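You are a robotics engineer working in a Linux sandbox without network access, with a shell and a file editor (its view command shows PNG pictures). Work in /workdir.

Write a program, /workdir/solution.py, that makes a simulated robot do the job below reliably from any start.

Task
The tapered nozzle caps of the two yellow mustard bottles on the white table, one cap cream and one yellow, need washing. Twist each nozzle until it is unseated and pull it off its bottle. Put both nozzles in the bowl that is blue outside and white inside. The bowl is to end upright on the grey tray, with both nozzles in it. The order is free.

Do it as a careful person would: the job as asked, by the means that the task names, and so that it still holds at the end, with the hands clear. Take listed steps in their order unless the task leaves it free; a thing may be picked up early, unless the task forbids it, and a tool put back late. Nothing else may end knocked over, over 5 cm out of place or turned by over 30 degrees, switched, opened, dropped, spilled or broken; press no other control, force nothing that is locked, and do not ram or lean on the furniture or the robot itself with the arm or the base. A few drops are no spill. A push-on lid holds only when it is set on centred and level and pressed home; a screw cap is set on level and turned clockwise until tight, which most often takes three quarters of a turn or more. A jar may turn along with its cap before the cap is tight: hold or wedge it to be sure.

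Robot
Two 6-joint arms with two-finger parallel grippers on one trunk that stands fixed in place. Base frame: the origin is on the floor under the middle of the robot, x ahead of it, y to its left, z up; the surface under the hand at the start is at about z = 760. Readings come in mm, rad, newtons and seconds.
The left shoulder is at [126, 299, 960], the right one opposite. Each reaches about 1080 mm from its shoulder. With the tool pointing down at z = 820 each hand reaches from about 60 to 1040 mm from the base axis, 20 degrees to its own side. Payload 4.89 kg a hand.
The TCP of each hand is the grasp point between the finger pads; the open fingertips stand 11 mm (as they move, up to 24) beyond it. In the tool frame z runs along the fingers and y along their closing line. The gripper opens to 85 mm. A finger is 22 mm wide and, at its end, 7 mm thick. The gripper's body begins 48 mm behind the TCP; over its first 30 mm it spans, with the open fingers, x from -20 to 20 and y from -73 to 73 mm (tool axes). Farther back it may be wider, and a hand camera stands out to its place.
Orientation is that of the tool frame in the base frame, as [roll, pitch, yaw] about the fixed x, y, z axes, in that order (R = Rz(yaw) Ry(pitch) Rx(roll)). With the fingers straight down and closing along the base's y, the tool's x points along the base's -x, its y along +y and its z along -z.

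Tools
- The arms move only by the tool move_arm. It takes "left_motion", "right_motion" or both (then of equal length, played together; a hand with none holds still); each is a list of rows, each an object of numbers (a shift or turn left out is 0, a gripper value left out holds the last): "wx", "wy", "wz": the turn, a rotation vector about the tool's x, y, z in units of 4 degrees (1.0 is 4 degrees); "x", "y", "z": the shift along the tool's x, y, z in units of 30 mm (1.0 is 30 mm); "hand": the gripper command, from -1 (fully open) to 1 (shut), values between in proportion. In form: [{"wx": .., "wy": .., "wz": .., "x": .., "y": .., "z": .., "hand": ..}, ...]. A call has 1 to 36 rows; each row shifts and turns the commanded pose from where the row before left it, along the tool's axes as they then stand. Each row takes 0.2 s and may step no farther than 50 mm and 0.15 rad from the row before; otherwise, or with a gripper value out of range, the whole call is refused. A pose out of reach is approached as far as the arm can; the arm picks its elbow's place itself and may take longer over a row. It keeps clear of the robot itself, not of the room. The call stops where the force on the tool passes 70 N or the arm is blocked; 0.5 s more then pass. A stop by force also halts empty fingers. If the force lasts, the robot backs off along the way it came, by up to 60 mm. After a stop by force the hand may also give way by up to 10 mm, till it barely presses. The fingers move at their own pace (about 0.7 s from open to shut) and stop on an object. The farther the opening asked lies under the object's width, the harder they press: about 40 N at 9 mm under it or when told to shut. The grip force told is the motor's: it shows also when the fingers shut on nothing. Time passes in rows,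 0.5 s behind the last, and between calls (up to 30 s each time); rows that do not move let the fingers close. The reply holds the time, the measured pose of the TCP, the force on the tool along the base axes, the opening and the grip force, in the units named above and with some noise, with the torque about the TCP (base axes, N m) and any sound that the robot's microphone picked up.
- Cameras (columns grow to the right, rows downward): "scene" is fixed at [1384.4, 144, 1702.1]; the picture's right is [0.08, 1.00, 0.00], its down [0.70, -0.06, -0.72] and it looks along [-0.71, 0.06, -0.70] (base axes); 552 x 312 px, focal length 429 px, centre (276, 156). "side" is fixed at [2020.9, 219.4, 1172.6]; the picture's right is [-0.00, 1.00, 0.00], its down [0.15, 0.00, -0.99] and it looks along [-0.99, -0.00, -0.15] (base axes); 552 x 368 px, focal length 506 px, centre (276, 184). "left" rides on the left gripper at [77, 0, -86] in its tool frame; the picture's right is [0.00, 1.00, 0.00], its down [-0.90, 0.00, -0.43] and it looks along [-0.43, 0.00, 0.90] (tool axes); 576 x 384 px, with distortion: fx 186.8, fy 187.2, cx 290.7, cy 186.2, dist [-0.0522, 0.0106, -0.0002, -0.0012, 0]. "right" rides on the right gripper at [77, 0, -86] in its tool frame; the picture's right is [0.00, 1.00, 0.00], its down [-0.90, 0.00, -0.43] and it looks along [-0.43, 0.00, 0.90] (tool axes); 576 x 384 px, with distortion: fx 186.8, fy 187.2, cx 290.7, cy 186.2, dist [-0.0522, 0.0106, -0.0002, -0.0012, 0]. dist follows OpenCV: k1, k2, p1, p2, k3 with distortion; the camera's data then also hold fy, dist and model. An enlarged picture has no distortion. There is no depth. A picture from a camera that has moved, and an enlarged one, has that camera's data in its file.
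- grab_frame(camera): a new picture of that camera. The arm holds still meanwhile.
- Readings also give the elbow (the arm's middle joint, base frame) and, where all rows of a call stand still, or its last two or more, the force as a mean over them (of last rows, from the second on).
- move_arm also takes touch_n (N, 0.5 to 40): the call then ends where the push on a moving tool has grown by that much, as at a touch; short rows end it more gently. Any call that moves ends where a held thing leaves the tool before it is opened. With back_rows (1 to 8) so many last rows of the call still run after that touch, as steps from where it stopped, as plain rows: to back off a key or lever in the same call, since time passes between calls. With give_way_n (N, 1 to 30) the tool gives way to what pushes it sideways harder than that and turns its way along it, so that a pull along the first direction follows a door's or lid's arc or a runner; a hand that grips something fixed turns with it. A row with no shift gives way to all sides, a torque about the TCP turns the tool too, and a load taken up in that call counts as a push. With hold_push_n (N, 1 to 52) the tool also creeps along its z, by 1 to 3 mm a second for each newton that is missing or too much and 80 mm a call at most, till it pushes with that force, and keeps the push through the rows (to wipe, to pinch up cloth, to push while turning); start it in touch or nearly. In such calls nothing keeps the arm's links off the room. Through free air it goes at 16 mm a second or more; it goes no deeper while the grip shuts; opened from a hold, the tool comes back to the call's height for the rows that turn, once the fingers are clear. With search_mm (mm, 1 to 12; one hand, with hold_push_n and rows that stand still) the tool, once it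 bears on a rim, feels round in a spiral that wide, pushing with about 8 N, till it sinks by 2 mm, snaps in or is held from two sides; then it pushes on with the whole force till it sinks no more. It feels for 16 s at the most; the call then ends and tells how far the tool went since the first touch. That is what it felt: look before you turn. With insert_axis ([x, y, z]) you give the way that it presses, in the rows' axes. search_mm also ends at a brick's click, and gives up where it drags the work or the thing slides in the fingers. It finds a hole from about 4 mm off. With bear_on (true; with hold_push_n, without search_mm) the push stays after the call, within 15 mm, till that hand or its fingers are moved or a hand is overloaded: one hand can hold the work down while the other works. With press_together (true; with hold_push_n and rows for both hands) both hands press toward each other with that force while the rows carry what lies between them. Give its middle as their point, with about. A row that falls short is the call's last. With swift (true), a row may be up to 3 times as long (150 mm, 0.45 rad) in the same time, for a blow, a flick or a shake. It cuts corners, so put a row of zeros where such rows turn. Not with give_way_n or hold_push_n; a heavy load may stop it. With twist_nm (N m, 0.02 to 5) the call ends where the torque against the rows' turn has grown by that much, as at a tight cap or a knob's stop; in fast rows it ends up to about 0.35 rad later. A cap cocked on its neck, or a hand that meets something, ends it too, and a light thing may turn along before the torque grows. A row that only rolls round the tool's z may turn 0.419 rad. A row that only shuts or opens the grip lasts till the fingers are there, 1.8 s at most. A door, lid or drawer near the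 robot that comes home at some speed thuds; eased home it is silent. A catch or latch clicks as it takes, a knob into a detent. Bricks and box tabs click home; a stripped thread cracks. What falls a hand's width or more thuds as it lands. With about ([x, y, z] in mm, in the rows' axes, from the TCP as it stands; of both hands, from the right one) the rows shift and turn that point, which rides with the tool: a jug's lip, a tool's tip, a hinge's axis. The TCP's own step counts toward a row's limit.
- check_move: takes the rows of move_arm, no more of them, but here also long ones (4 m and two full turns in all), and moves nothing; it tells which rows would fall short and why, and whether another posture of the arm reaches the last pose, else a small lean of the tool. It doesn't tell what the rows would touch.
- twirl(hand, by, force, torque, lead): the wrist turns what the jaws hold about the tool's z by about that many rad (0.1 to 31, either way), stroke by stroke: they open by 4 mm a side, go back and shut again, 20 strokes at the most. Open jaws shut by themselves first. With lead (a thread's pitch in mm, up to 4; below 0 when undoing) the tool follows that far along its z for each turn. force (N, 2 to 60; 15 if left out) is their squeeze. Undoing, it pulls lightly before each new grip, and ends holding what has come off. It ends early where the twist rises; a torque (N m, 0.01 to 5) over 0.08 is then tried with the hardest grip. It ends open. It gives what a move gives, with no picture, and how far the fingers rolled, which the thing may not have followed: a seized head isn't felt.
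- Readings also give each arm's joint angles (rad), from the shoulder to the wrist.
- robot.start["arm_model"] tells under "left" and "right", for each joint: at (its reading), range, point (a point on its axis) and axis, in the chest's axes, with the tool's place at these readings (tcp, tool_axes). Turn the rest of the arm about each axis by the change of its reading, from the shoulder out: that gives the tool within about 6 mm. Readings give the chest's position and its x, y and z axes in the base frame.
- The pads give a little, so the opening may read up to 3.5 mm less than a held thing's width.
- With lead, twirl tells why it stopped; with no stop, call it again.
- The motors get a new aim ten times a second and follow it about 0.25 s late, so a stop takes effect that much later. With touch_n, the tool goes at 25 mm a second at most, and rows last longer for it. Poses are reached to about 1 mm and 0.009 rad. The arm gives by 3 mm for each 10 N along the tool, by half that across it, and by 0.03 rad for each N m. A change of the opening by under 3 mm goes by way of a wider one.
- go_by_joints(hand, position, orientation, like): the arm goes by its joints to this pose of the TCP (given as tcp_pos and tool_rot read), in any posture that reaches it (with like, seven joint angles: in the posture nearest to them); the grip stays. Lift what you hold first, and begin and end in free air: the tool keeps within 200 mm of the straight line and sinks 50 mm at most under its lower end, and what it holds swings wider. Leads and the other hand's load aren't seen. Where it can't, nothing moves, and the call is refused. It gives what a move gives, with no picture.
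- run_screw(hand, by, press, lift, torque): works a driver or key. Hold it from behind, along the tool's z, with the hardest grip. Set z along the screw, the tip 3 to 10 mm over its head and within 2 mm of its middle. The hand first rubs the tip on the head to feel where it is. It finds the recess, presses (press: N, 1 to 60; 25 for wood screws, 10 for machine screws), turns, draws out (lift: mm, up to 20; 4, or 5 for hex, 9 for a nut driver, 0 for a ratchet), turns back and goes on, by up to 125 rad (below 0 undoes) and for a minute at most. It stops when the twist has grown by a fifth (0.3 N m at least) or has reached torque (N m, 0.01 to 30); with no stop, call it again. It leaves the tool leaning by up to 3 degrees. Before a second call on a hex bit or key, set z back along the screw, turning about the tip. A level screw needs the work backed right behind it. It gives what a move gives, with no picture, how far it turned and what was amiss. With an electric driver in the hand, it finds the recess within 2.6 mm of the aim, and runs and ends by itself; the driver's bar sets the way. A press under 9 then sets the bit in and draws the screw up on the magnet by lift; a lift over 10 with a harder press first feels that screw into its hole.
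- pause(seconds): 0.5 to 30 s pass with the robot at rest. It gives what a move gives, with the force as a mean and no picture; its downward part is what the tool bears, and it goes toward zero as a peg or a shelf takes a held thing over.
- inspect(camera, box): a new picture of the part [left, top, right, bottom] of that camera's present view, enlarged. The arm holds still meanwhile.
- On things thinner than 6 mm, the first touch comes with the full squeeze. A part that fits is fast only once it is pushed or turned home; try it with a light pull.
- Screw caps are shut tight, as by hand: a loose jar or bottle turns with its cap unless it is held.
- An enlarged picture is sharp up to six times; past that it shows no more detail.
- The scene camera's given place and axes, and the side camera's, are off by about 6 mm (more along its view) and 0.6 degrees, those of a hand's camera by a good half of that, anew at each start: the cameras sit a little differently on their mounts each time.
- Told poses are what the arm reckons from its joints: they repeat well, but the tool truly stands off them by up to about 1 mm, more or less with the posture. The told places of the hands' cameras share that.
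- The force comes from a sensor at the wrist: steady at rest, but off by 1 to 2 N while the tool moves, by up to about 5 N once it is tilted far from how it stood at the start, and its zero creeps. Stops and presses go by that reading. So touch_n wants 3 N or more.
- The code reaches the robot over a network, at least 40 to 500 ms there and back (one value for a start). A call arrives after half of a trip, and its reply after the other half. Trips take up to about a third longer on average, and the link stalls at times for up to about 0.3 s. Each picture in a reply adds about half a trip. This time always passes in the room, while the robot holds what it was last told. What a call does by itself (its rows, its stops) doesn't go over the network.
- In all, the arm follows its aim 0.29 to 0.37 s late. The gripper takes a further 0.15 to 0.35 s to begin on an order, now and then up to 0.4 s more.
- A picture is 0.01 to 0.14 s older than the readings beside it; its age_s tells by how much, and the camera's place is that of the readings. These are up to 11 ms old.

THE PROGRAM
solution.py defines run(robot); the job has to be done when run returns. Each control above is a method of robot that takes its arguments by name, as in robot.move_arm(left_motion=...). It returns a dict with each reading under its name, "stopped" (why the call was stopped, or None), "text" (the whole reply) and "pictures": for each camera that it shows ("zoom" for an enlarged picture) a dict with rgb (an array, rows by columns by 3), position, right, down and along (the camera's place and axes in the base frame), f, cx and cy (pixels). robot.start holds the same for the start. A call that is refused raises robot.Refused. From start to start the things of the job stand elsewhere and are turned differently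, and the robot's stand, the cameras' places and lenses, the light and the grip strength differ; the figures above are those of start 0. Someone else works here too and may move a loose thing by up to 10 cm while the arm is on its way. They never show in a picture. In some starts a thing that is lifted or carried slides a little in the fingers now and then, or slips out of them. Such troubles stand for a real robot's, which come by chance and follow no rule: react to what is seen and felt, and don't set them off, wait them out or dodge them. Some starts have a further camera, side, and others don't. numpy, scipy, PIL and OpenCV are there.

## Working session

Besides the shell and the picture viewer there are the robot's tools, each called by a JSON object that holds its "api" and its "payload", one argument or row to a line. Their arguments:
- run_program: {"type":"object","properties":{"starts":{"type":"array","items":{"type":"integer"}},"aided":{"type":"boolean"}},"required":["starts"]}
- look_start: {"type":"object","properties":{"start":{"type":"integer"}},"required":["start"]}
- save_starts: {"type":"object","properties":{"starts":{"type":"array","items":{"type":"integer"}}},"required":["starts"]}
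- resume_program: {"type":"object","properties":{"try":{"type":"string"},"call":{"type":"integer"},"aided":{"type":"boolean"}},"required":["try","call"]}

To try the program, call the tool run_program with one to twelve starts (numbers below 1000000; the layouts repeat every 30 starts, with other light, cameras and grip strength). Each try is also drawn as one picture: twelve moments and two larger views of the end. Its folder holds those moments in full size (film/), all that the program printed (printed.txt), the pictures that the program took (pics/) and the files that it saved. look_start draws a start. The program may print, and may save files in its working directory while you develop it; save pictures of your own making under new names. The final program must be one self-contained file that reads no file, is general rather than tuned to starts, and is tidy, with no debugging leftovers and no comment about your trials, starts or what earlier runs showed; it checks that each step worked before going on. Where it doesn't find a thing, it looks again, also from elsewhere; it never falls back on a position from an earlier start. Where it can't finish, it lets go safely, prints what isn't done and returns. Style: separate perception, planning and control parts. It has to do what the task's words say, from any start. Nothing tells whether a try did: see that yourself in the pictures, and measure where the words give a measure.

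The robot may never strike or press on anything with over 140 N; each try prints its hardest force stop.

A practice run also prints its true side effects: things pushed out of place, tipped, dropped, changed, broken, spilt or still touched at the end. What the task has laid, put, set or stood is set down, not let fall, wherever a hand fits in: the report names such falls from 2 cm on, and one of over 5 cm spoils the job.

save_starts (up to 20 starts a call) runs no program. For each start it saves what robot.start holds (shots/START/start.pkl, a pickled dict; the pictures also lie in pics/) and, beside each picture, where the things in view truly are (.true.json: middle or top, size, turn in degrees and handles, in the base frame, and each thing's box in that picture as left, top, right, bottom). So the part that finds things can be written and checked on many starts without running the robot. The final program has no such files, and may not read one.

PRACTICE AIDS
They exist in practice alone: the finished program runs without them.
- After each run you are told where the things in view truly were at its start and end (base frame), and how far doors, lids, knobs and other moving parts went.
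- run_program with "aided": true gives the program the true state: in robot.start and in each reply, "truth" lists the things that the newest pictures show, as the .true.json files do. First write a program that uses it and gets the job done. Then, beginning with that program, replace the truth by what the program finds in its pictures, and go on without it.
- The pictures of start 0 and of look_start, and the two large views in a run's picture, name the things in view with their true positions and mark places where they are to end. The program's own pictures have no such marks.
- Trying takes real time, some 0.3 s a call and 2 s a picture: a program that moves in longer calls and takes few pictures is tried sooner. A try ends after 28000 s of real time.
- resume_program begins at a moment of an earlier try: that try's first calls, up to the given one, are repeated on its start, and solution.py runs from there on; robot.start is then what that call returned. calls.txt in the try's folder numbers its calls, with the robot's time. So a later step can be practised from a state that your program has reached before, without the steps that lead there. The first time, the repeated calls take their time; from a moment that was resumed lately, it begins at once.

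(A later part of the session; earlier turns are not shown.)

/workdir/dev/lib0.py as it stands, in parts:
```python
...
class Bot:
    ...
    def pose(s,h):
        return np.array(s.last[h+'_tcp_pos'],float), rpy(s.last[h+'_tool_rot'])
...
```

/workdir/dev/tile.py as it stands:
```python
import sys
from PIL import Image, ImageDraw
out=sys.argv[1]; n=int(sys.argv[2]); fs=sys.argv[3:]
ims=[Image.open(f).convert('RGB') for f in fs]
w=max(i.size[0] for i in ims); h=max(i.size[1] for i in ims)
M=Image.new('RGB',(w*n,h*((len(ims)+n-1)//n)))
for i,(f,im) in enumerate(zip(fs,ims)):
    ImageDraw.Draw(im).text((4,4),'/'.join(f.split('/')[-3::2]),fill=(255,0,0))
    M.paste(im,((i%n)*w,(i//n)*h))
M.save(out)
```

View /workdir/dev/t.png

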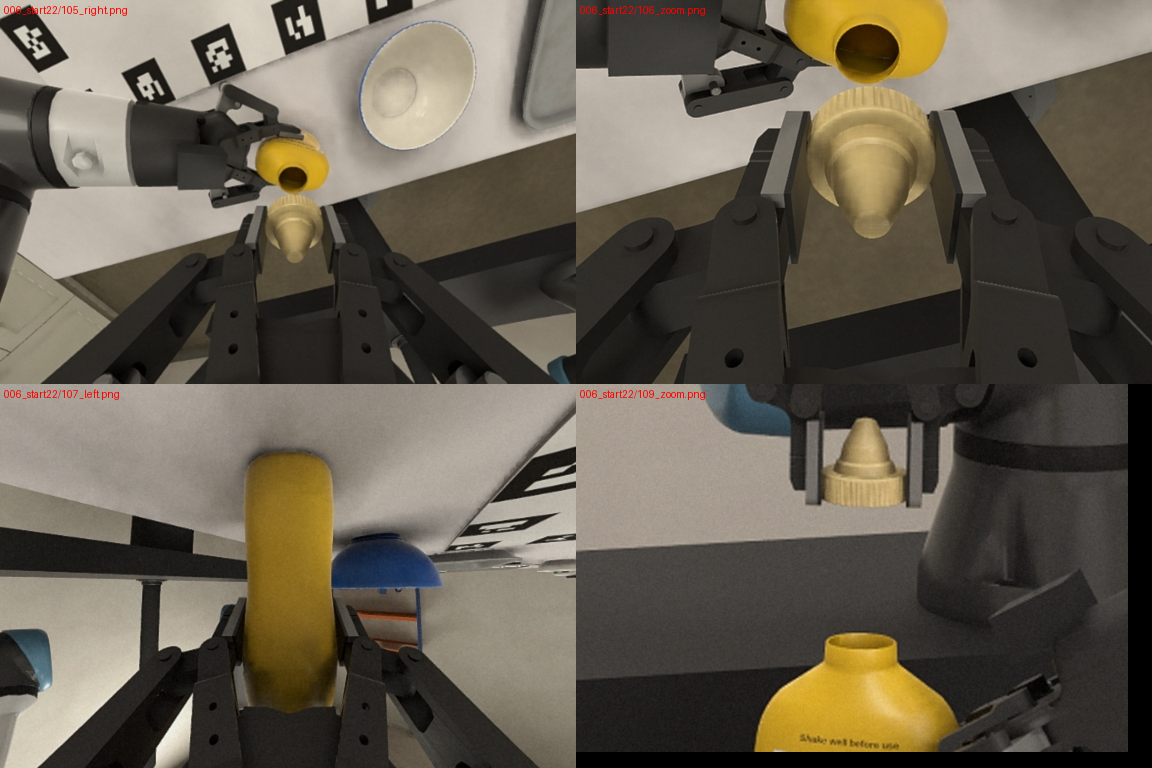

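```bash
cd /workdir; mkdir -p dev/src; cat > dev/src/a_geometry.py <<'E'
import math
from dataclasses import dataclass, replace

import cv2
import numpy as np
from scipy.optimize import least_squares
from scipy.spatial.transform import Rotation

# ======================================================================================
# Geometry
# ======================================================================================

UP = np.array([0.0, 0.0, 1.0])
rad = math.radians


def norm(v):
    return float(np.linalg.norm(v))


def wrap(angle, period=2 * math.pi):
    return (angle + period / 2) % period - period / 2


def heading(angle):
    return np.array([math.cos(angle), math.sin(angle), 0.0])


def bearing(v):
    return math.atan2(v[1], v[0])


def at_height(p, z):
    return np.array([p[0], p[1], z], float)


def flat_distance(p, q):
    return math.hypot(p[0] - q[0], p[1] - q[1])


def rot_x(a):
    c, s = math.cos(a), math.sin(a)
    return np.array([[1, 0, 0], [0, c, -s], [0, s, c]])


def rot_y(a):
    c, s = math.cos(a), math.sin(a)
    return np.array([[c, 0, s], [0, 1, 0], [-s, 0, c]])


def rot_z(a):
    c, s = math.cos(a), math.sin(a)
    return np.array([[c, -s, 0], [s, c, 0], [0, 0, 1]])


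def from_rotvec(v):
    return cv2.Rodrigues(np.asarray(v, float))[0]


def to_rotvec(matrix):
    return Rotation.from_matrix(matrix).as_rotvec()


def tool_axes(azimuth, pitch=math.pi / 2):
    """Tool pointing `pitch` below the horizontal toward `azimuth`, closing level, camera underneath."""
    return rot_z(azimuth) @ rot_y(math.pi / 2 + pitch)


@dataclass(frozen=True, eq=False)
class Pose:
    p: np.ndarray
    axes: np.ndarray

    def shifted(self, by):
        return Pose(self.p + by, self.axes)

    def backed(self, distance):
        return self.shifted(-distance * self.axes[:, 2])

    def gap(self, other):
        """Distance and angle to another pose."""
        return norm(other.p - self.p), norm(to_rotvec(self.axes.T @ other.axes))

    def toward(self, other, share):
        turn = to_rotvec(self.axes.T @ other.axes)
        return Pose(self.p + share * (other.p - self.p), self.axes @ from_rotvec(share * turn))

    def line_to(self, other, step, turn):
        """Evenly spaced poses on the straight way to `other`, without this one."""
        distance, angle = self.gap(other)
        n = max(1, math.ceil(distance / step), math.ceil(angle / turn))
        return [self.toward(other, (i + 1) / n) for i in range(n)]
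E
cat > dev/shape.py <<'E'
import json, sys
from PIL import Image
exec(open('dev/src/a_geometry.py').read())
np.set_printoptions(precision=1,suppress=True,linewidth=160)
def load(f):
    d=json.load(open(f+'.json')); d={k:(np.array(v) if isinstance(v,list) else v) for k,v in d.items()}
    d['rgb']=np.array(Image.open(f+'.png').convert('RGB')); return d
def rays(p,uv):
    K=np.array([[p['f'],0,p['cx']],[0,p.get('fy',p['f']),p['cy']],[0,0,1]])
    n=cv2.undistortPoints(uv.reshape(-1,1,2).astype(float)+.5,K,p.get('dist',np.zeros(5))).reshape(-1,2)
    d=n[:,:1]*p['right']+n[:,1:]*p['down']+p['along']; return d/np.linalg.norm(d,axis=1)[:,None]
def proj(p,P):
    d=P-p['position']; z=d@p['along']; return np.array([p['cx']+p['f']*(d@p['right'])/z,p['cy']+p['f']*(d@p['down'])/z])
R3='runs/003_start5/pics/';R4='runs/004_start22/pics/';R6='runs/006_start22/pics/'
V=[(R3+'001_zoom',(585,573,760),178),(R3+'003_zoom',(912,229,763),90),(R3+'002_zoom',(585,573,760),178),(R3+'004_zoom',(912,229,763),90),(R4+'005_zoom',(587,132,760),-125),(R4+'007_left',(587,132,760),-125),(R4+'010_left',(587,132,760),-125),(R3+'010_left',(585,573,760),178),(R3+'012_left',(585,573,760),178),(R4+'021_zoom',(587,132,760),-125),(R4+'016_right',(587,132,760),-125)]
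D=[]
for f,c,y in V:
    p=load(f); im=p['rgb'].astype(np.float32); R,G,B=im.transpose(2,0,1)
    ch=(R+G)/2-B*1.12; loc=cv2.dilate(ch,np.ones((7,7)))
    m=((ch>0.5*loc)&(ch>(42 if '003_start5/pics/00' in f and 'zoom' in f else 30))&(G>.62*R)).astype(np.uint8)
    cs,_=cv2.findContours(m,cv2.RETR_EXTERNAL,cv2.CHAIN_APPROX_NONE)
    uv=proj(p,np.array(c)+[0,0,145.]); k=max(cs,key=lambda k:cv2.pointPolygonTest(k,(float(uv[0]),float(uv[1])),True)+cv2.contourArea(k)**.5*.1)
    m=np.zeros_like(m); cv2.drawContours(m,[k],-1,1,-1); m=cv2.resize(m.astype(np.float32),None,fx=4,fy=4)
    k=max(cv2.findContours((m>.5).astype(np.uint8),cv2.RETR_EXTERNAL,cv2.CHAIN_APPROX_NONE)[0],key=len)[:,0]/4-.375
    k=k[(k[:,0]>2)&(k[:,1]>2)&(k[:,0]<im.shape[1]-3)&(k[:,1]<im.shape[0]-3)]; k=k[::max(1,len(k)//200)]
    D.append((p,np.array(c,float),rad(y),k,rays(p,k)))
Z=np.array([0,4,12,35,60,85,105,120,132,141,148,151.])
A0=np.array([40,44,45,44,42,44,45.5,44,38,29,17,14.]);B0=np.array([22,26,27,26,24,26,27.5,26,22,18,15,14.]);N0=np.array([3.,3,3,2])
ZC=np.array([151,162,162.5,166,167,172,186.]); RC0=np.array([18.5,18.5,14,13,10.5,10,4.])
def sdf(P,A,B,N,RC):
    u,v,z=np.abs(P[...,0])+1e-6,np.abs(P[...,1])+1e-6,P[...,2]
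    a,b,n=np.interp(z,Z,A),np.interp(z,Z,B),np.interp(z,[0,60,120,150],N)
    r=np.hypot(u,v); rho=((u/a)**n+(v/b)**n)**(1/n)
    d=np.maximum(r*(1-1/rho),np.maximum(-z,z-160))
    return np.minimum(d,np.maximum(r-np.interp(z,ZC,RC),np.maximum(151-z,z-185.5)))
def unpack(x): return x[:12],x[12:24],x[24:28],x[28:35],x[35:].reshape(-1,3)
def one(i,x):
    A,B,N,RC,T=unpack(x); p,c,y,k,d=D[i]; o=p['position']+T[i]-c
    t=((np.array([0,0,93])-o)*d).sum(1)[:,None]+np.arange(-100,100,1.5)
    return sdf((o+t[...,None]*d[:,None])@rot_z(y),A,B,N,RC).min(1)
def res(x):
    A,B,N,RC,T=unpack(x)
    pri=[(A-A0)/3,(B-B0)/3,(N-N0)/.7,(RC-RC0)/2,T.ravel()/12,[(A.max()-45.5)*5,(B.max()-27.5)*5]]
    r=np.concatenate([one(i,x) for i in range(len(D))]); r=np.sign(r)*np.sqrt(np.log1p((r/1.0)**2))
    return np.concatenate([r]+pri)
T=np.zeros((len(D),3)); x=np.concatenate([A0,B0,N0,RC0,T.ravel()])
for i in range(len(D)):
    def f(t):
        y=x.copy(); y[35+3*i:38+3*i]=t; return np.r_[one(i,y),t/15]
    t=least_squares(f,np.zeros(3),loss='soft_l1',diff_step=None,x_scale=5).x
    x[35+3*i:38+3*i]=least_squares(f,t,loss='cauchy').x
s=least_squares(res,x,max_nfev=15); x=s.x
for n,v in zip('A B N RC T'.split(),unpack(x)): print(n,v)
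ims=[]
for i,(p,c,y,k,d) in enumerate(D):
    r=one(i,x); print(V[i][0],np.median(np.abs(r)).round(2),(np.abs(r)<1).mean().round(2)); im=p['rgb'].copy()
    for q,e in zip(k,r): cv2.circle(im,(int(q[0]),int(q[1])),1,(0,200,0) if abs(e)<1 else (255,0,0) if e>0 else (0,0,255),-1)
    Image.fromarray(im).save(f'dev/o{i:02d}.png')
E
time python3 dev/shape.py; python3 dev/tile.py dev/t.png 4 dev/o??.png; rm dev/o??.png
```

```text
A [40.  44.6 45.7 44.2 41.  43.6 45.4 43.8 38.6 27.6 16.1 14. ]
B [22.8 26.1 26.5 26.  24.1 25.8 26.8 25.9 23.5 18.4 15.8 14.8]
N [2.8 2.9 2.6 2.7]
RC [18.5 18.6 15.  12.6 10.7 10.   3.2]
T [[ 8.8 -1.2 -3.2]
 [10.8 -0.9 -1.9]
 [ 7.6 -5.8 -1.9]
 [11.2  0.1 -2.5]
 [-0.9  0.4 -6.1]
 [-0.6  0.7 -4.8]
 [-0.4  0.2 -3.7]
 [ 0.1 -3.8 -5.9]
 [ 0.7 -3.1 -6.7]
 [-0.7 -2.9  9.1]
 [ 2.6  0.8 -2.7]]
runs/003_start5/pics/001_zoom 0.31 0.98
runs/003_start5/pics/003_zoom 0.31 0.95
runs/003_start5/pics/002_zoom 0.24 1.0
runs/003_start5/pics/004_zoom 0.23 0.98
runs/004_start22/pics/005_zoom 0.29 0.97
runs/004_start22/pics/007_left 0.36 0.9
runs/004_start22/pics/010_left 0.4 0.74
runs/003_start5/pics/010_left 0.39 0.89
runs/003_start5/pics/012_left 0.31 0.95
runs/004_start22/pics/021_zoom 0.57 0.61
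runs/004_start22/pics/016_right 0.3 0.95
real	0m17.079s
user	0m18.388s
sys	0m0.144s
```

View /workdir/dev/t.png

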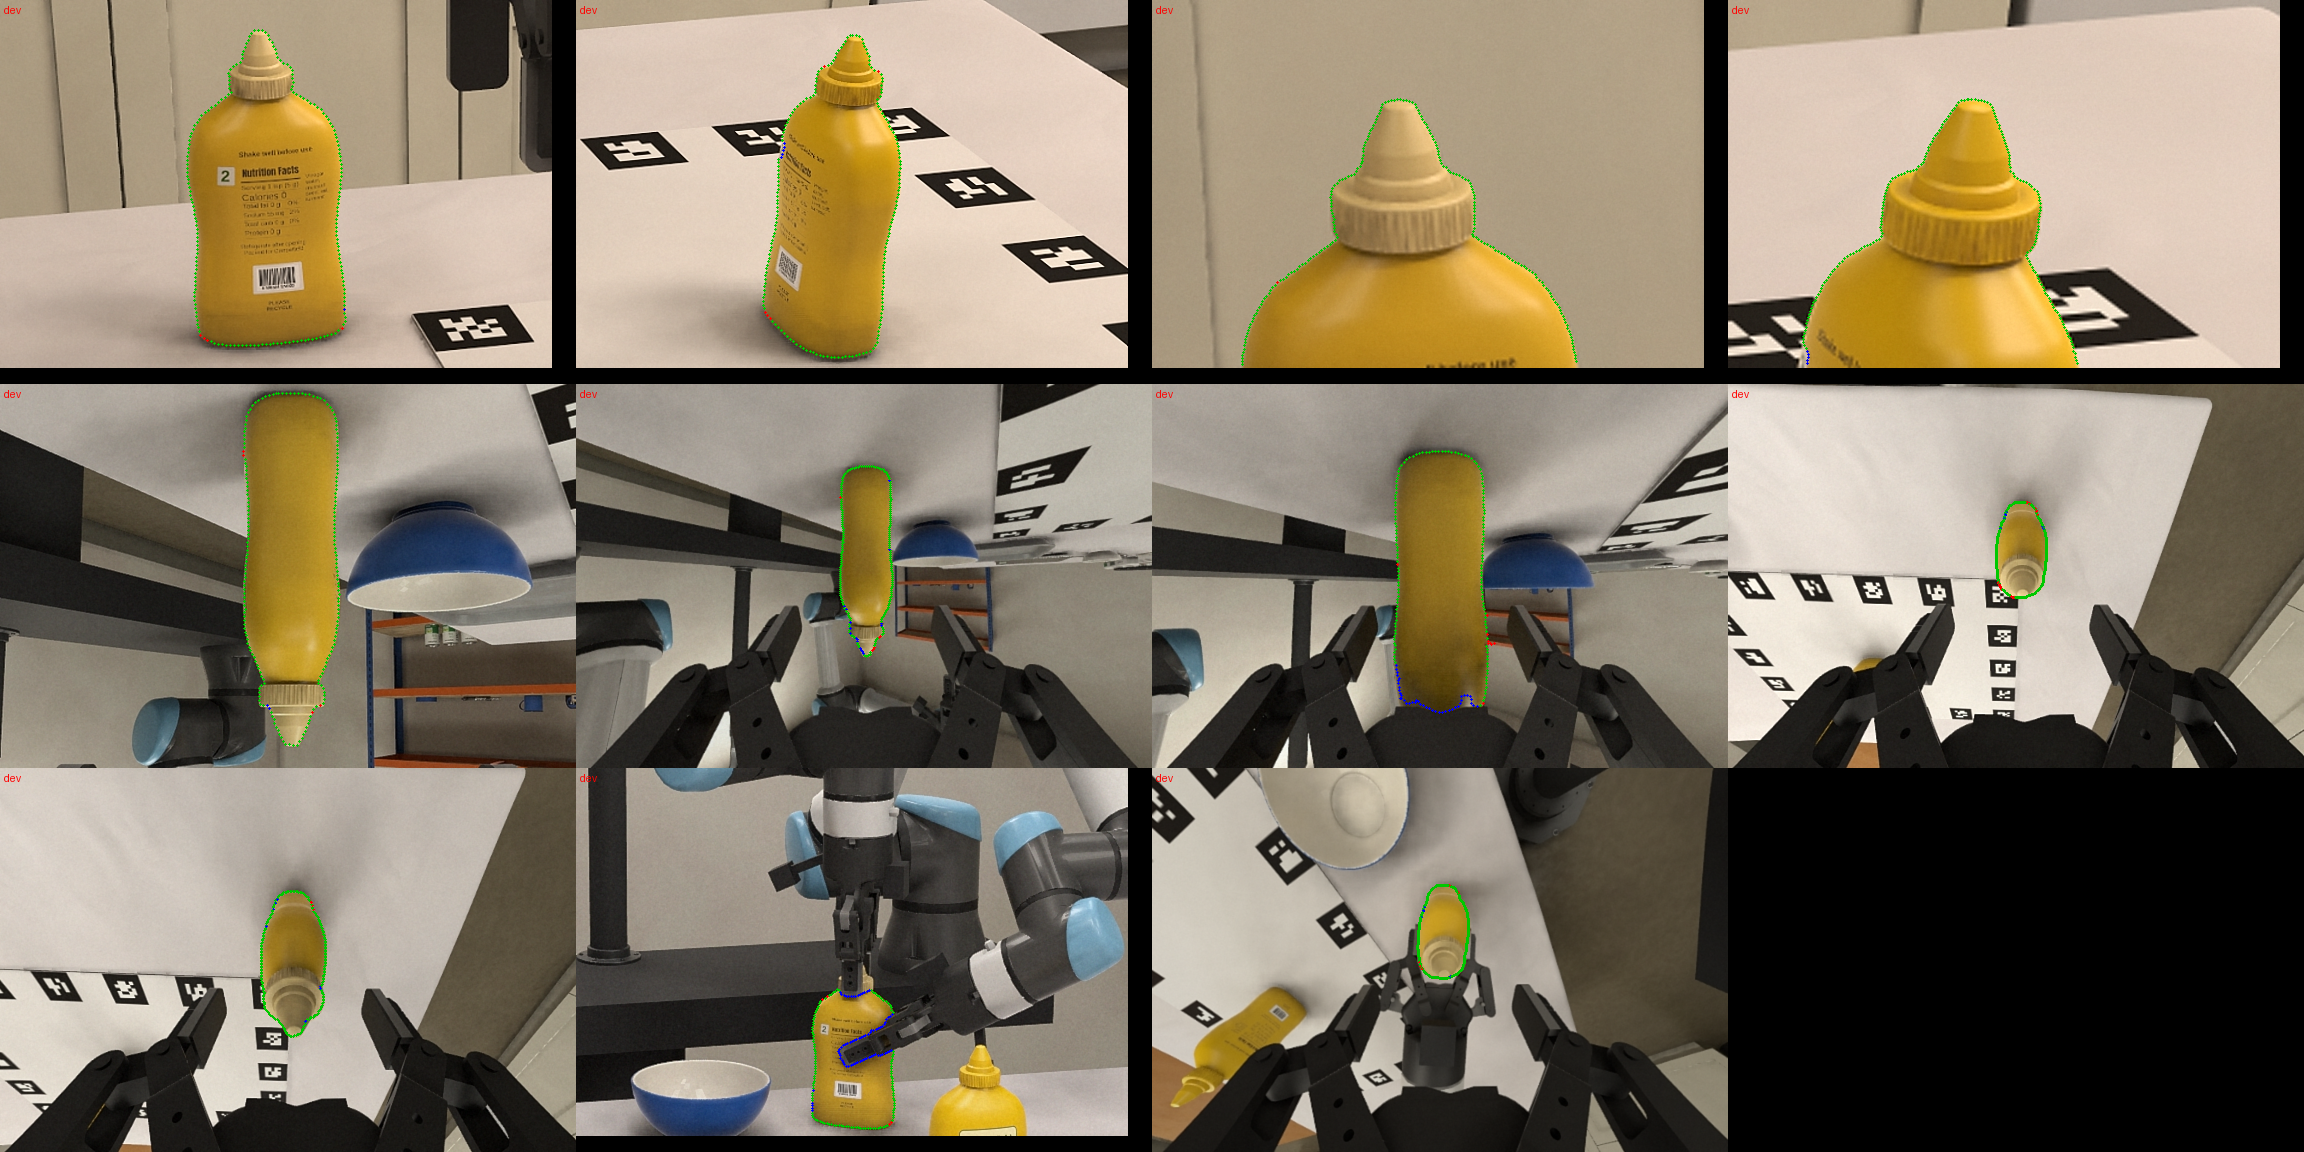

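```bash
cd /workdir; cat > dev/src/b_things.py <<'E'


# ======================================================================================
# The things of the job (mm)
# ======================================================================================

TABLE_Z = 761.0
TABLE_AREA = ((250.0, 1250.0), (-750.0, 1000.0))    # where things are looked for

# Bottle: a rounded-rectangle section whose half width and half thickness vary with height.
BOTTLE_LEVELS = [0, 4, 12, 35, 60, 85, 105, 120, 132, 141, 148, 151]
BOTTLE_HALF_WIDTH = [41, 45, 45.7, 44.2, 41, 43.6, 45.4, 43.8, 38.6, 27.6, 16.1, 14]
BOTTLE_HALF_THICKNESS = [23, 26.1, 26.5, 26, 24.1, 25.8, 26.8, 25.9, 23.5, 18.4, 15, 14]
BOTTLE_SQUARENESS = 2.75
BOTTLE_HEIGHT = 160.0
BOTTLE_THICKNESS = 54.0

# Cap: a ribbed collar under a tapered nozzle.
CAP_LEVELS = [0, 11, 11.5, 15, 16, 21, 35]
CAP_RADII = [18.5, 18.5, 15, 12.6, 10.7, 10, 3.3]
CAP_HEIGHT = 34.5
CAP_WIDTH = 37.0
CAP_SEAT = 151.0                # the collar's lower edge above the bottle's foot
THREAD_PITCH = 3.3

BOWL_RADIUS = 74.0
BOWL_HEIGHT = 68.0
BOWL_FLOOR = 8.0

TRAY_HALF = (180.0, 135.0)
TRAY_CORNER = 45.0
TRAY_RIM = 22.0
TRAY_FLOOR = 7.0


@dataclass(frozen=True, eq=False)
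class Bottle:
    foot: np.ndarray
    yaw: float                  # direction of its width
    capped: bool = True


@dataclass(frozen=True, eq=False)
class Cap:
    base: np.ndarray            # middle of the collar's open end
    axis: np.ndarray            # toward the nozzle's tip


@dataclass(frozen=True, eq=False)
class Tray:
    middle: np.ndarray
    yaw: float                  # direction of its length

    def inset(self, point):
        """How far inside the tray's outline a point lies; negative outside."""
        local = np.abs((np.asarray(point) - self.middle) @ rot_z(self.yaw))[..., :2]
        over = local - np.array(TRAY_HALF) + TRAY_CORNER
        return TRAY_CORNER - np.linalg.norm(np.maximum(over, 0), axis=-1) - np.minimum(over.max(axis=-1), 0)


def cap_distance(height, radius):
    """Rough signed distance to the cap, from cylinder coordinates about its base."""
    side = radius - np.interp(height, CAP_LEVELS, CAP_RADII)
    return np.maximum(side, np.maximum(-height, height - CAP_HEIGHT))


def bottle_distance(points, capped):
    """Rough signed distance to the bottle, from points in its own frame."""
    u, v, z = np.abs(points[..., 0]) + 1e-6, np.abs(points[..., 1]) + 1e-6, points[..., 2]
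    n = BOTTLE_SQUARENESS
    reach = ((u / np.interp(z, BOTTLE_LEVELS, BOTTLE_HALF_WIDTH)) ** n
             + (v / np.interp(z, BOTTLE_LEVELS, BOTTLE_HALF_THICKNESS)) ** n) ** (1 / n)
    radius = np.hypot(u, v)
    body = np.maximum(radius * (1 - 1 / reach), np.maximum(-z, z - BOTTLE_HEIGHT))
    return np.minimum(body, cap_distance(z - CAP_SEAT, radius)) if capped else body


def over_table(point):
    (x0, x1), (y0, y1) = TABLE_AREA
    return (point[..., 0] > x0) & (point[..., 0] < x1) & (point[..., 1] > y0) & (point[..., 1] < y1)
E
cat > dev/src/c_perception.py <<'E'


# ======================================================================================
# Perception: pictures in, poses out
# ======================================================================================

DARK = 0.25                     # brightness, as a share of the table's, of the robot and the markers
MOUNT_ERROR = 4.0               # how far a camera may sit from its told place


class Picture:
    """A camera picture, with its colours scaled so that the table is (1, 1, 1)."""

    def __init__(self, data):
        self.origin = np.array(data["position"], float)
        self.axes = np.column_stack([data["right"], data["down"], data["along"]]).astype(float)
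        self.focal = np.array([data["f"], data.get("fy", data["f"])], float)
        self.centre = np.array([data["cx"], data["cy"]], float) - 0.5
        self.distortion = np.array(data.get("dist", np.zeros(5)), float)
        rgb = np.asarray(data["rgb"], np.float32)
        self.size = np.array(rgb.shape[1::-1])
        self.colour = rgb / self._table_colour(rgb)
        self.brightness = self.colour.max(axis=2)

    def _table_colour(self, rgb):
        rows, cols = np.mgrid[0:rgb.shape[0]:5, 0:rgb.shape[1]:5].reshape(2, -1)
        pixels = rgb[rows, cols]
        pale = pixels.min(axis=1) > 0.7 * pixels.max(axis=1)
        chosen = pale & over_table(self.on_level(np.column_stack([cols, rows]), TABLE_Z))
        pixels = pixels[chosen] if chosen.sum() > 100 else pixels
        level = pixels.sum(axis=1)
        low, high = np.percentile(level, [78, 95])
        return np.maximum(np.median(pixels[(level >= low) & (level <= high)], axis=0), 1.0)

    def rays(self, pixels):
        matrix = np.array([[self.focal[0], 0, self.centre[0]], [0, self.focal[1], self.centre[1]], [0, 0, 1]])
        flat = cv2.undistortPoints(np.asarray(pixels, float).reshape(-1, 1, 2), matrix, self.distortion)
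        rays = np.column_stack([flat[:, 0], np.ones(len(flat))]) @ self.axes.T
        return rays / np.linalg.norm(rays, axis=1, keepdims=True)

    def on_level(self, pixels, z):
        """Where the pixels' rays meet a level plane; very far off if they don't."""
        rays = self.rays(pixels)
        reach = (z - self.origin[2]) / np.minimum(rays[:, 2], -1e-6)
        return self.origin + np.where(reach > 0, reach, 1e9)[:, None] * rays

    def project(self, points):
        """Pixels of points, and which of them lie in the picture."""
        local = (np.asarray(points, float) - self.origin) @ self.axes
        flat = local[..., :2] / np.maximum(local[..., 2:], 1e-3)
        r2 = (flat ** 2).sum(axis=-1, keepdims=True)
        k1, k2 = self.distortion[:2]
        pixels = flat * (1 + k1 * r2 + k2 * r2 ** 2) * self.focal + self.centre
        seen = (local[..., 2] > 1) & (pixels >= 0).all(axis=-1) & (pixels <= self.size - 1).all(axis=-1)
        return pixels, seen

    def top_view(self, middle, half, step):
        """The picture redrawn on the level plane through `middle`: points, colours, validity."""
        offsets = np.arange(-round(half / step), round(half / step) + 1) * step
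        dx, dy = np.meshgrid(offsets, offsets)
        points = middle + np.dstack([dx, dy, np.zeros_like(dx)])
        pixels, seen = self.project(points)
        pixels = np.clip(pixels, -1, 1e4).astype(np.float32)
        colour = cv2.remap(self.colour, pixels, None, cv2.INTER_LINEAR, borderMode=cv2.BORDER_REPLICATE)
        return points, colour, seen

    def grain(self, point):
        """Size of a pixel at a point."""
        return float((point - self.origin) @ self.axes[:, 2]) / self.focal[0]


@dataclass(frozen=True, eq=False)
class Outline:
    """The edge of one yellow or cream patch, as rays from the camera."""
    picture: Picture
    rays: np.ndarray
    pixel: np.ndarray           # the patch's middle
    area: float                 # in pixels


def yellow_outlines(picture, least=0.14):
    """Outlines of the yellow and cream patches, leaving out what borders on dark things."""
    scale = 2
    colour = cv2.resize(cv2.GaussianBlur(picture.colour, (0, 0), 0.5), None, fx=scale, fy=scale)
    red, green, blue = cv2.split(colour)
    yellow = (red + green) / 2 - blue
    nearby = cv2.dilate(yellow, np.ones((4 * scale + 1,) * 2))
    mask = (yellow > least) & (yellow > 0.2 * red) & (yellow > 0.42 * nearby) & (green > 0.7 * red) & (green < 1.1 * red)
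    mask = cv2.morphologyEx(mask.astype(np.uint8), cv2.MORPH_OPEN, np.ones((3, 3)))
    mask = cv2.morphologyEx(mask, cv2.MORPH_CLOSE, np.ones((5, 5)))
    hidden = cv2.erode(colour.max(axis=2), np.ones((4 * scale + 1,) * 2)) < 0.7 * DARK
    hidden[:3], hidden[-3:], hidden[:, :3], hidden[:, -3:] = True, True, True, True
    outlines = []
    for contour in cv2.findContours(mask, cv2.RETR_EXTERNAL, cv2.CHAIN_APPROX_NONE)[0]:
        moments = cv2.moments(contour)
        edge = contour[:, 0]
        edge = edge[~hidden[edge[:, 1], edge[:, 0]]]
        if moments["m00"] < 12 * scale ** 2 or len(edge) < 12:
            continue
        edge = edge[::max(1, len(edge) // 90)]
        middle = np.array([moments["m10"], moments["m01"]]) / moments["m00"]
        outlines.append(Outline(picture, picture.rays((edge + 0.5) / scale - 0.5),
                                (middle + 0.5) / scale - 0.5, moments["m00"] / scale ** 2))
    return outlines


def ray_points(origin, rays, middle, half, step):
    """Points along each ray, around its nearest approach to `middle`."""
    reach = (rays @ (middle - origin))[:, None] + np.arange(-half, half + step, step)
    return origin + reach[..., None] * rays[:, None]


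def bottle_misfit(outline, bottle, shift=np.zeros(3), step=2.5):
    """By how much each ray of an outline misses (+) or cuts (-) the bottle."""
    picture = outline.picture
    points = ray_points(picture.origin + picture.axes @ shift, outline.rays, bottle.foot + 93 * UP, 100, step)
    return bottle_distance((points - bottle.foot) @ rot_z(bottle.yaw), bottle.capped).min(axis=1)


def fit_bottle(outlines, guess, step=2.5):
    """Fit an upright bottle to outlines from one camera, along with that camera's mounting error.

    Returns the bottle and the share of the outlines that it explains.
    """
    def unpack(x):
        return replace(guess, foot=at_height(x[:2], TABLE_Z), yaw=x[2] / 40), x[3:]

    slack = [0.6 + 0.5 * outline.picture.grain(guess.foot + 93 * UP) for outline in outlines]

    def misfit(x):
        bottle, shift = unpack(x)
        return np.concatenate([bottle_misfit(o, bottle, shift, step) / s for o, s in zip(outlines, slack)])

    def residuals(x, width):
        error = misfit(x) / width
        return np.concatenate([np.sign(error) * np.sqrt(np.log1p(error ** 2)) * width, x[3:] / MOUNT_ERROR])

    x = np.array([guess.foot[0], guess.foot[1], 40 * guess.yaw, 0, 0, 0])
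    for width in (8.0, 1.0):
        x = least_squares(residuals, x, args=(width,), max_nfev=14, xtol=1e-5, ftol=1e-3, method="trf").x
    return unpack(x)[0], float(np.mean(np.abs(misfit(x)) < 1.6))


def bottle_coverage(picture, bottle):
    """Share of the bottle's body that is yellow in the picture, of what is in view and not behind the robot."""
    across, height = np.meshgrid(np.linspace(-36, 36, 7), np.linspace(10, 130, 13))
    points = bottle.foot + across[..., None] * heading(bottle.yaw) + height[..., None] * UP
    pixels, seen = picture.project(points.reshape(-1, 3))
    cols, rows = np.round(pixels[seen]).astype(int).T
    colour = picture.colour[rows, cols][picture.brightness[rows, cols] > DARK]
    if len(colour) < 0.3 * across.size:
        return 0.0
    return float(np.mean(colour[:, 2] < 0.6 * colour[:, 1]))


def find_bottles(picture, capped=True, near=None, within=math.inf):
    """Upright bottles in a picture, best first, each as (bottle, outline, quality)."""
    found = []
    for outline in yellow_outlines(picture):
        middle = picture.on_level(outline.pixel, TABLE_Z + 85)[0]
        if near is not None and picture.origin[2] < TABLE_Z + 220:
            middle = picture.origin + picture.rays(outline.pixel)[0] * norm(near + 85 * UP - picture.origin)
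        if not over_table(middle) or (near is not None and flat_distance(middle, near) > within + 60):
            continue
        if not 1500 < outline.area * picture.grain(middle) ** 2 < 60000:
            continue
        sight = bearing(middle - picture.origin)
        fits = [fit_bottle([outline], Bottle(at_height(middle, TABLE_Z), sight + rad(turn), capped), step=5.0)
                for turn in (15, 65, 115, 165)]
        bottle, quality = max(fits, key=lambda fit: fit[1] - 0.1 * np.mean(
            np.minimum(np.abs(bottle_misfit(outline, fit[0])), 3)))
        bottle, quality = fit_bottle([outline], bottle)
        if quality > 0.55 and bottle_coverage(picture, bottle) > 0.45 and \
                (near is None or flat_distance(bottle.foot, near) < within):
            found.append((bottle, outline, quality))
    return sorted(found, key=lambda entry: -entry[2])


def find_rim(picture, near, within):
    """The bowl's foot, from the circle of its rim, if that lies within reach of `near`; with its score."""
    step = 1.5
    radii = BOWL_RADIUS + np.arange(-4.5, 4.6, 1.5)
    border = math.ceil(radii[-1] / step) + 1
    points, colour, seen = picture.top_view(near + BOWL_HEIGHT * UP, within + border * step, step)
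    colour = cv2.GaussianBlur(colour, (0, 0), 0.8)
    gx, gy = (cv2.Sobel(colour, cv2.CV_32F, *order, scale=1 / (8 * step)) for order in ((1, 0), (0, 1)))
    xx, xy, yy = (gx * gx).sum(axis=2), (gx * gy).sum(axis=2), (gy * gy).sum(axis=2)
    usable = cv2.erode((seen & (colour.max(axis=2) > 0.7 * DARK)).astype(np.uint8), np.ones((5, 5)))
    strength = np.sqrt(xx + yy)
    strength = usable * strength / (strength + 0.012 / max(1.0, picture.grain(near) / step))
    size = len(points) - 2 * border
    votes = np.zeros((len(radii), size, size), np.float32)
    counts = np.zeros((size, size), np.float32)
    angles = np.linspace(0, 2 * math.pi, 90, endpoint=False)

    def window(image, radius, c, s):
        col, row = border + round(radius * c / step), border + round(radius * s / step)
        return image[row:row + size, col:col + size]

    for c, s in zip(np.cos(angles), np.sin(angles)):
        radial = strength * ((c * c * xx + 2 * c * s * xy + s * s * yy) / (xx + yy + 1e-12)) ** 6
        counts += window(usable, BOWL_RADIUS, c, s)
        for k, radius in enumerate(radii):
            votes[k] += window(radial, radius, c, s)
    votes /= np.maximum(counts, 0.7 * len(angles))
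    k, row, col = np.unravel_index(votes.argmax(), votes.shape)
    middle = points[row + border, col + border]
    return at_height(middle, near[2]), float(votes[k, row, col]), radii[k]


def find_bowl(picture, z=TABLE_Z):
    """The foot of the bowl that is blue outside and white inside, anywhere in a picture."""
    red, green, blue = cv2.split(cv2.GaussianBlur(picture.colour, (0, 0), 0.6))
    mask = (blue - red > 0.12) & (red < 0.62 * blue) & (green < 0.8 * blue)
    count, labels, stats, middles = cv2.connectedComponentsWithStats(mask.astype(np.uint8))
    best = None
    for index in np.argsort(-stats[1:, cv2.CC_STAT_AREA])[:8] + 1:
        patch = picture.on_level(middles[index], z + 0.7 * BOWL_HEIGHT)[0]
        if not over_table(patch) or stats[index, cv2.CC_STAT_AREA] < 4:
            continue
        foot, score, _ = find_rim(picture, at_height(patch, z), 100)
        _, inside, seen = picture.top_view(foot + BOWL_HEIGHT * UP, 40, 5)
        white = np.mean(inside.min(axis=2) > 0.45) if seen.all() else 0
        if white > 0.6 and flat_distance(foot, patch) < 100 and (best is None or score > best[1]):
            best = foot, score
    return best


def find_tray(picture, near=None, within=None):
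    """The tray: a grey rounded rectangle of its size with white table round it; with its score."""
    if near is None:
        (x0, x1), (y0, y1) = TABLE_AREA
        near, within = np.array([(x0 + x1) / 2, (y0 + y1) / 2, TABLE_Z]), (y1 - y0) / 2
    best = None
    for step, turns in ((10.0, np.arange(0, 180, 7.5)), (3.0, np.arange(-6, 6.1, 1.5))):
        border = math.ceil(250 / step)
        points, colour, seen = picture.top_view(at_height(near, TABLE_Z + 15), within + border * step, step)
        level, tint = colour.mean(axis=2), np.ptp(colour, axis=2)
        grey = seen & (level > 0.4) & (level < 0.76) & (tint < 0.16 * level)
        white = seen & (level >= 0.76) & (tint < 0.2)
        offsets = points[:2 * border + 1, :2 * border + 1] - points[border, border]
        base = 0.0 if best is None else best[0].yaw
        best = None
        for yaw in base + np.radians(turns):
            inset = Tray(np.zeros(3), yaw).inset(offsets)
            inner, ring = inset > 0, (inset < 0) & (inset > -35)
            score = sum(cv2.matchTemplate(image.astype(np.float32), (kernel / kernel.sum()).astype(np.float32), cv2.TM_CCORR)
                        for image, kernel in ((1.0 * grey - white, inner), (0.5 * white - 0.5 * grey, ring)))
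            score[~over_table(points[border:-border, border:-border])] = -1
            row, col = np.unravel_index(score.argmax(), score.shape)
            if best is None or score[row, col] > best[1]:
                best = Tray(at_height(points[row + border, col + border], TABLE_Z), yaw), float(score[row, col])
        near, within = best[0].middle, 24
    return best
E
cat > dev/ev.py <<'E'
import sys, json, glob, pickle, time
for f in ('a_geometry','b_things','c_perception'): exec(open(f'dev/src/{f}.py').read())
np.set_printoptions(precision=0,suppress=True,linewidth=160)
what=sys.argv[1]; cams=sys.argv[2].split(',')
for s in range(int(sys.argv[3]),int(sys.argv[4])):
    d=pickle.load(open(f'shots/{s}/start.pkl','rb'))
    th={t['name']:t for f in glob.glob(f'shots/{s}/pics/*.true.json') for t in json.load(open(f))['things']}
    line=f'{s:2d}'; t0=time.time()
    for cam in cams:
        p=Picture(d['pictures'][cam]); line+=f' |{cam[:2]}'
        if 'b' in what:
            for b,o,q in find_bottles(p):
                t=min((th[n] for n in ('honey mustard bottle','mustard bottle')),key=lambda t:flat_distance(t['centre'],b.foot))
                line+=f" {t['name'][0]} {flat_distance(t['centre'],b.foot):3.0f}mm {math.degrees(wrap(b.yaw-rad(t['yaw']),math.pi)):3.0f}d q{q:.2f};"
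        if 'w' in what:
            r=find_bowl(p); line+=' bowl '+(f"{flat_distance(th['cereal bowl']['centre'],r[0]):3.0f}mm s{r[1]:.2f}" if r else '---------')
        if 't' in what:
            r=find_tray(p); t=th['object tray']; line+=' tray '+(f"{flat_distance(t['centre'],r[0].middle):3.0f}mm {math.degrees(wrap(r[0].yaw-rad(t['yaw']),math.pi)):3.0f}d s{r[1]:.2f}" if r else '--')
    print(line,f'{time.time()-t0:.1f}s')
E
export OMP_NUM_THREADS=1 OPENBLAS_NUM_THREADS=1; (python3 dev/ev.py bwt scene 0 40 > dev/ev1.txt 2>&1 &  python3 dev/ev.py wt left,right 0 24 > dev/ev2.txt 2>&1; wait); cat dev/ev1.txt dev/ev2.txt
```

```text
 0 |sc m   4mm   1d q1.00; h   8mm   1d q0.94; bowl   6mm s0.80 tray  14mm   0d s1.18 0.4s
 1 |sc m  13mm   1d q1.00; h  19mm   3d q0.95; bowl  16mm s0.99 tray  37mm   0d s1.13 0.5s
 2 |sc m  20mm   0d q0.99; h  12mm  -2d q0.95; bowl  24mm s0.70 tray  53mm   0d s0.96 0.6s
 3 |sc h   8mm  -2d q1.00; m   7mm   2d q0.79; bowl  15mm s0.83 tray  20mm  -2d s1.17 0.5s
 4 |sc m  11mm  -0d q1.00; h  17mm  -3d q0.92; bowl --------- tray  35mm   0d s1.12 0.4s
 5 |sc m   9mm   1d q1.00; h   9mm  -2d q0.93; bowl  17mm s0.77 tray  19mm   9d s0.96 0.4s
 6 |sc h  18mm  -1d q0.87; m  10mm   2d q0.74; bowl  14mm s0.82 tray  16mm   0d s1.16 0.5s
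 7 |sc m  11mm  -1d q0.99; h  11mm   2d q0.94; bowl  14mm s0.73 tray  28mm   0d s1.02 0.6s
 8 |sc m  13mm   1d q0.99; h   7mm  -1d q0.75; bowl  19mm s0.70 tray  49mm   0d s0.97 0.5s
 9 |sc h  15mm  -3d q1.00; m  14mm  -1d q0.75; bowl  13mm s0.90 tray  41mm   0d s1.03 0.4s
10 |sc h  14mm  -0d q0.97; m  16mm  -1d q0.81; bowl  21mm s0.71 tray  12mm   0d s1.08 0.5s
11 |sc m  15mm  -2d q1.00; h  18mm  -2d q0.76; bowl  18mm s0.70 tray  35mm  -1d s1.18 0.5s
12 |sc h  18mm  -3d q0.96; m  14mm   2d q0.87; bowl  14mm s0.83 tray   7mm   0d s0.99 0.4s
13 |sc h  18mm  -2d q0.91; m  17mm   0d q0.89; bowl  18mm s0.74 tray  17mm   0d s1.11 0.4s
14 |sc h  21mm   3d q0.94; m  11mm   0d q0.94; bowl  13mm s0.77 tray  24mm   0d s1.24 0.4s
15 |sc m  18mm   2d q1.00; h  10mm  -2d q1.00; bowl  24mm s0.83 tray  12mm   0d s1.10 0.4s
16 |sc h  13mm  -6d q0.97; m   6mm   1d q0.95; bowl  13mm s0.65 tray  20mm   0d s1.28 0.5s
17 |sc h  11mm   2d q0.98; m  14mm   1d q0.95; bowl  17mm s0.76 tray  29mm   0d s1.06 0.6s
18 |sc h   9mm  -1d q0.97; m   9mm  -0d q0.95; bowl  12mm s0.72 tray  35mm   0d s1.06 0.6s
19 |sc h  13mm  -2d q0.95; m  10mm   3d q0.84; bowl --------- tray  10mm   0d s1.12 0.4s
20 |sc m   3mm   1d q1.00; h  14mm   1d q1.00; bowl   7mm s0.68 tray  19mm   0d s1.14 0.4s
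21 |sc m  13mm   2d q1.00; h  17mm   0d q0.94; bowl  19mm s0.82 tray  48mm   0d s0.94 0.5s
22 |sc m   3mm   0d q0.97; h   3mm   0d q0.91; bowl   5mm s0.73 tray   8mm   0d s1.13 0.5s
23 |sc h  11mm   3d q0.95; m   6mm   2d q0.81; bowl   2mm s0.85 tray   9mm   0d s1.18 0.5s
24 |sc h  12mm   2d q1.00; m  13mm   2d q0.96; bowl  27mm s0.83 tray  33mm   0d s1.11 0.4s
25 |sc h   5mm  -1d q0.97; m   4mm   2d q0.82; bowl   4mm s0.69 tray  16mm   0d s0.98 0.5s
26 |sc m  11mm  -0d q0.89; h   9mm  -1d q0.85; bowl  13mm s0.81 tray  26mm   0d s1.09 0.6s
27 |sc m  20mm  -0d q1.00; h  23mm   3d q0.99; bowl  33mm s0.85 tray   9mm   0d s1.03 0.4s
28 |sc m  12mm   1d q1.00; h  15mm  -2d q0.84; bowl  13mm s0.79 tray  17mm   0d s1.01 0.6s
29 |sc m  33mm   1d q1.00; h  34mm   2d q0.83; bowl  36mm s0.78 tray  65mm   0d s0.96 0.5s
30 |sc h   7mm   0d q1.00; m  11mm   0d q0.88; bowl   3mm s0.74 tray  10mm   0d s1.07 0.4s
31 |sc m  13mm  -1d q1.00; h   8mm  -2d q0.80; bowl  12mm s1.00 tray  19mm   0d s1.05 0.5s
32 |sc m  12mm   2d q1.00; h  11mm   0d q0.99; bowl --------- tray  21mm   0d s0.88 0.6s
33 |sc m  14mm   0d q1.00; h  18mm  -0d q1.00; bowl  14mm s0.89 tray  13mm   2d s1.20 0.4s
34 |sc h   4mm   1d q1.00; m   5mm   1d q0.95; bowl   7mm s0.78 tray  14mm   0d s1.02 0.7s
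35 |sc m   5mm  -3d q1.00; h   8mm   1d q0.98; bowl --------- tray   6mm   0d s1.28 0.5s
36 |sc m  10mm   0d q1.00; h   7mm  -6d q0.96; bowl  11mm s0.74 tray   6mm   0d s1.01 0.4s
37 |sc h  10mm   0d q0.99; m  16mm   2d q0.84; bowl  12mm s0.72 tray   9mm  -9d s0.99 0.4s
38 |sc m  18mm  -1d q1.00; h  18mm   4d q0.84; bowl --------- tray  17mm   0d s1.04 0.5s
39 |sc h  10mm  -4d q0.82; m  16mm   3d q0.76; bowl  16mm s0.72 tray  10mm   0d s0.39 0.5s
 0 |le bowl --------- tray  14mm   0d s0.99 |ri bowl --------- tray   8mm   0d s0.97 0.2s
 1 |le bowl   2mm s0.83 tray  25mm   0d s0.79 |ri bowl --------- tray   6mm   0d s1.11 0.2s
 2 |le bowl   5mm s0.80 tray  87mm -90d s0.57 |ri bowl --------- tray  11mm   0d s1.09 0.2s
 3 |le bowl --------- tray  10mm   1d s1.04 |ri bowl --------- tray   6mm  -2d s0.84 0.2s
 4 |le bowl --------- tray  22mm   0d s1.12 |ri bowl   2mm s0.76 tray   3mm   0d s0.76 0.2s
 5 |le bowl --------- tray 905mm -90d s0.25 |ri bowl --------- tray  16mm   0d s1.19 0.2s
 6 |le bowl   6mm s0.80 tray  25mm  -3d s0.26 |ri bowl --------- tray   6mm   0d s1.15 0.2s
 7 |le bowl   6mm s0.82 tray  23mm   0d s0.86 |ri bowl --------- tray   3mm   0d s1.07 0.2s
 8 |le bowl   1mm s0.77 tray  24mm   0d s0.80 |ri bowl --------- tray   5mm   0d s1.05 0.2s
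 9 |le bowl   7mm s0.65 tray  41mm   0d s0.88 |ri bowl   4mm s0.78 tray   6mm   0d s1.06 0.3s
10 |le bowl   3mm s0.76 tray   5mm   0d s1.06 |ri bowl --------- tray   4mm   0d s0.90 0.2s
11 |le bowl --------- tray  19mm  -1d s0.94 |ri bowl   8mm s0.67 tray   5mm  -1d s1.11 0.2s
12 |le bowl --------- tray   1mm   0d s1.12 |ri bowl   8mm s0.77 tray  10mm   0d s1.01 0.2s
13 |le bowl --------- tray  26mm   0d s1.01 |ri bowl --------- tray   8mm   0d s1.15 0.2s
14 |le bowl --------- tray  13mm   0d s1.01 |ri bowl   7mm s0.81 tray   1mm   0d s0.88 0.2s
15 |le bowl --------- tray 649mm -45d s0.25 |ri bowl --------- tray  10mm   0d s1.18 0.2s
16 |le bowl   2mm s0.79 tray  24mm   0d s0.70 |ri bowl --------- tray   5mm   0d s1.25 0.2s
17 |le bowl   5mm s0.74 tray  26mm   0d s1.01 |ri bowl --------- tray   5mm   0d s1.23 0.2s
18 |le bowl   2mm s0.80 tray  24mm   0d s0.88 |ri bowl --------- tray  10mm   0d s1.15 0.2s
19 |le bowl  10mm s0.70 tray  41mm   0d s0.67 |ri bowl --------- tray  17mm   0d s1.02 0.2s
20 |le bowl --------- tray  25mm   0d s0.74 |ri bowl --------- tray   3mm   0d s1.18 0.2s
21 |le bowl --------- tray  32mm   0d s0.75 |ri bowl --------- tray  13mm   0d s1.09 0.2s
22 |le bowl   4mm s0.72 tray  58mm -90d s0.28 |ri bowl --------- tray  12mm   0d s1.20 0.3s
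23 |le bowl --------- tray  11mm   0d s1.12 |ri bowl --------- tray   7mm   0d s0.96 0.2s
```

```bash
cd /workdir; cat > dev/v1.py <<'E'
import sys, json, glob, pickle, time
from PIL import Image
for f in ('a_geometry','b_things','c_perception'): exec(open(f'dev/src/{f}.py').read())
rows=[]
for name,S in (('object tray',[(2,'scene'),(29,'scene'),(39,'scene'),(21,'scene'),(5,'scene'),(2,'left')]),('cereal bowl',[(4,'scene'),(19,'scene'),(32,'scene'),(35,'scene'),(38,'scene'),(0,'right')])):
  ims=[]
  for s,cam in S:
    d=pickle.load(open(f'shots/{s}/start.pkl','rb'))
    th={t['name']:t for f in glob.glob(f'shots/{s}/pics/*.true.json') for t in json.load(open(f))['things']}
    p=Picture(d['pictures'][cam]); c=np.array(th[name]['centre'])
    if name[0]=='o':
        P,col,seen=p.top_view(at_height(c,776),260,2); im=np.clip(col*200,0,255).astype(np.uint8)
        t=find_tray(p)[0]; im[np.abs(t.inset(P))<1]=(255,0,0); im[np.abs(Tray(c,rad(th[name]['yaw'])).inset(P))<1]=(0,255,0)
        print(s,col[130,130],col[130,10],col[10,130],col[130,205])
    else:
        P,col,seen=p.top_view(at_height(c,828),130,1); im=np.clip(col*200,0,255).astype(np.uint8)
        print(s,find_rim(p,at_height(c,761),100), (col[...,2]-col[...,0]).max())
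    ims.append(im)
  rows.append(np.hstack(ims))
Image.fromarray(np.vstack(rows)).save('dev/t.png')
E
python3 dev/v1.py
```

```text
2 [0.62225676 0.63218135 0.6311249 ] [0.42060548 0.3851068  0.31127504] [0.91063565 0.90811783 0.91059315] [0.7604226  0.74936885 0.75558525]
29 [0.56208885 0.5614671  0.56219953] [0.3236962  0.29143816 0.23040864] [0.87518847 0.8594783  0.8641627 ] [0.52837163 0.5307993  0.52170473]
39 [0.77447915 0.7628523  0.7308824 ] [0.16197918 0.15686277 0.14509805] [0.9993872 0.9997319 1.       ] [0.7771829 0.7624043 0.7364967]
21 [0.60651743 0.6111552  0.6249897 ] [0.38885468 0.36132812 0.30059522] [0.95134026 0.93815106 0.9525618 ] [0.5815886  0.5891927  0.59325397]
5 [0.6383928  0.65144235 0.64934206] [0.37709266 0.34915864 0.28667763] [0.92700195 0.9225323  0.92611015] [0.57967705 0.58099836 0.58449835]
2 [0.5800493  0.59244794 0.58425415] [0.35975987 0.32307944 0.257942  ] [0.5635776  0.56136066 0.56457186] [0.8880369  0.88183594 0.8962362 ]
4 (array([433. , 404.5, 761. ]), 0.8188362121582031, np.float64(71.0)) 0.25121218
19 (array([473.5, 209. , 761. ]), 0.7277211546897888, np.float64(72.5)) 0.21912268
32 (array([520.5, 137. , 761. ]), 0.7484709620475769, np.float64(72.5)) 0.10175046
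35 (array([528.5, -13. , 761. ]), 0.6914692521095276, np.float64(72.5)) 0.11057168
38 (array([533. ,  35.5, 761. ]), 0.7370352149009705, np.float64(72.5)) 0.18465716
0 (array([513.5, 204.5, 761. ]), 0.743046224117279, np.float64(72.5)) 0.14121157
```

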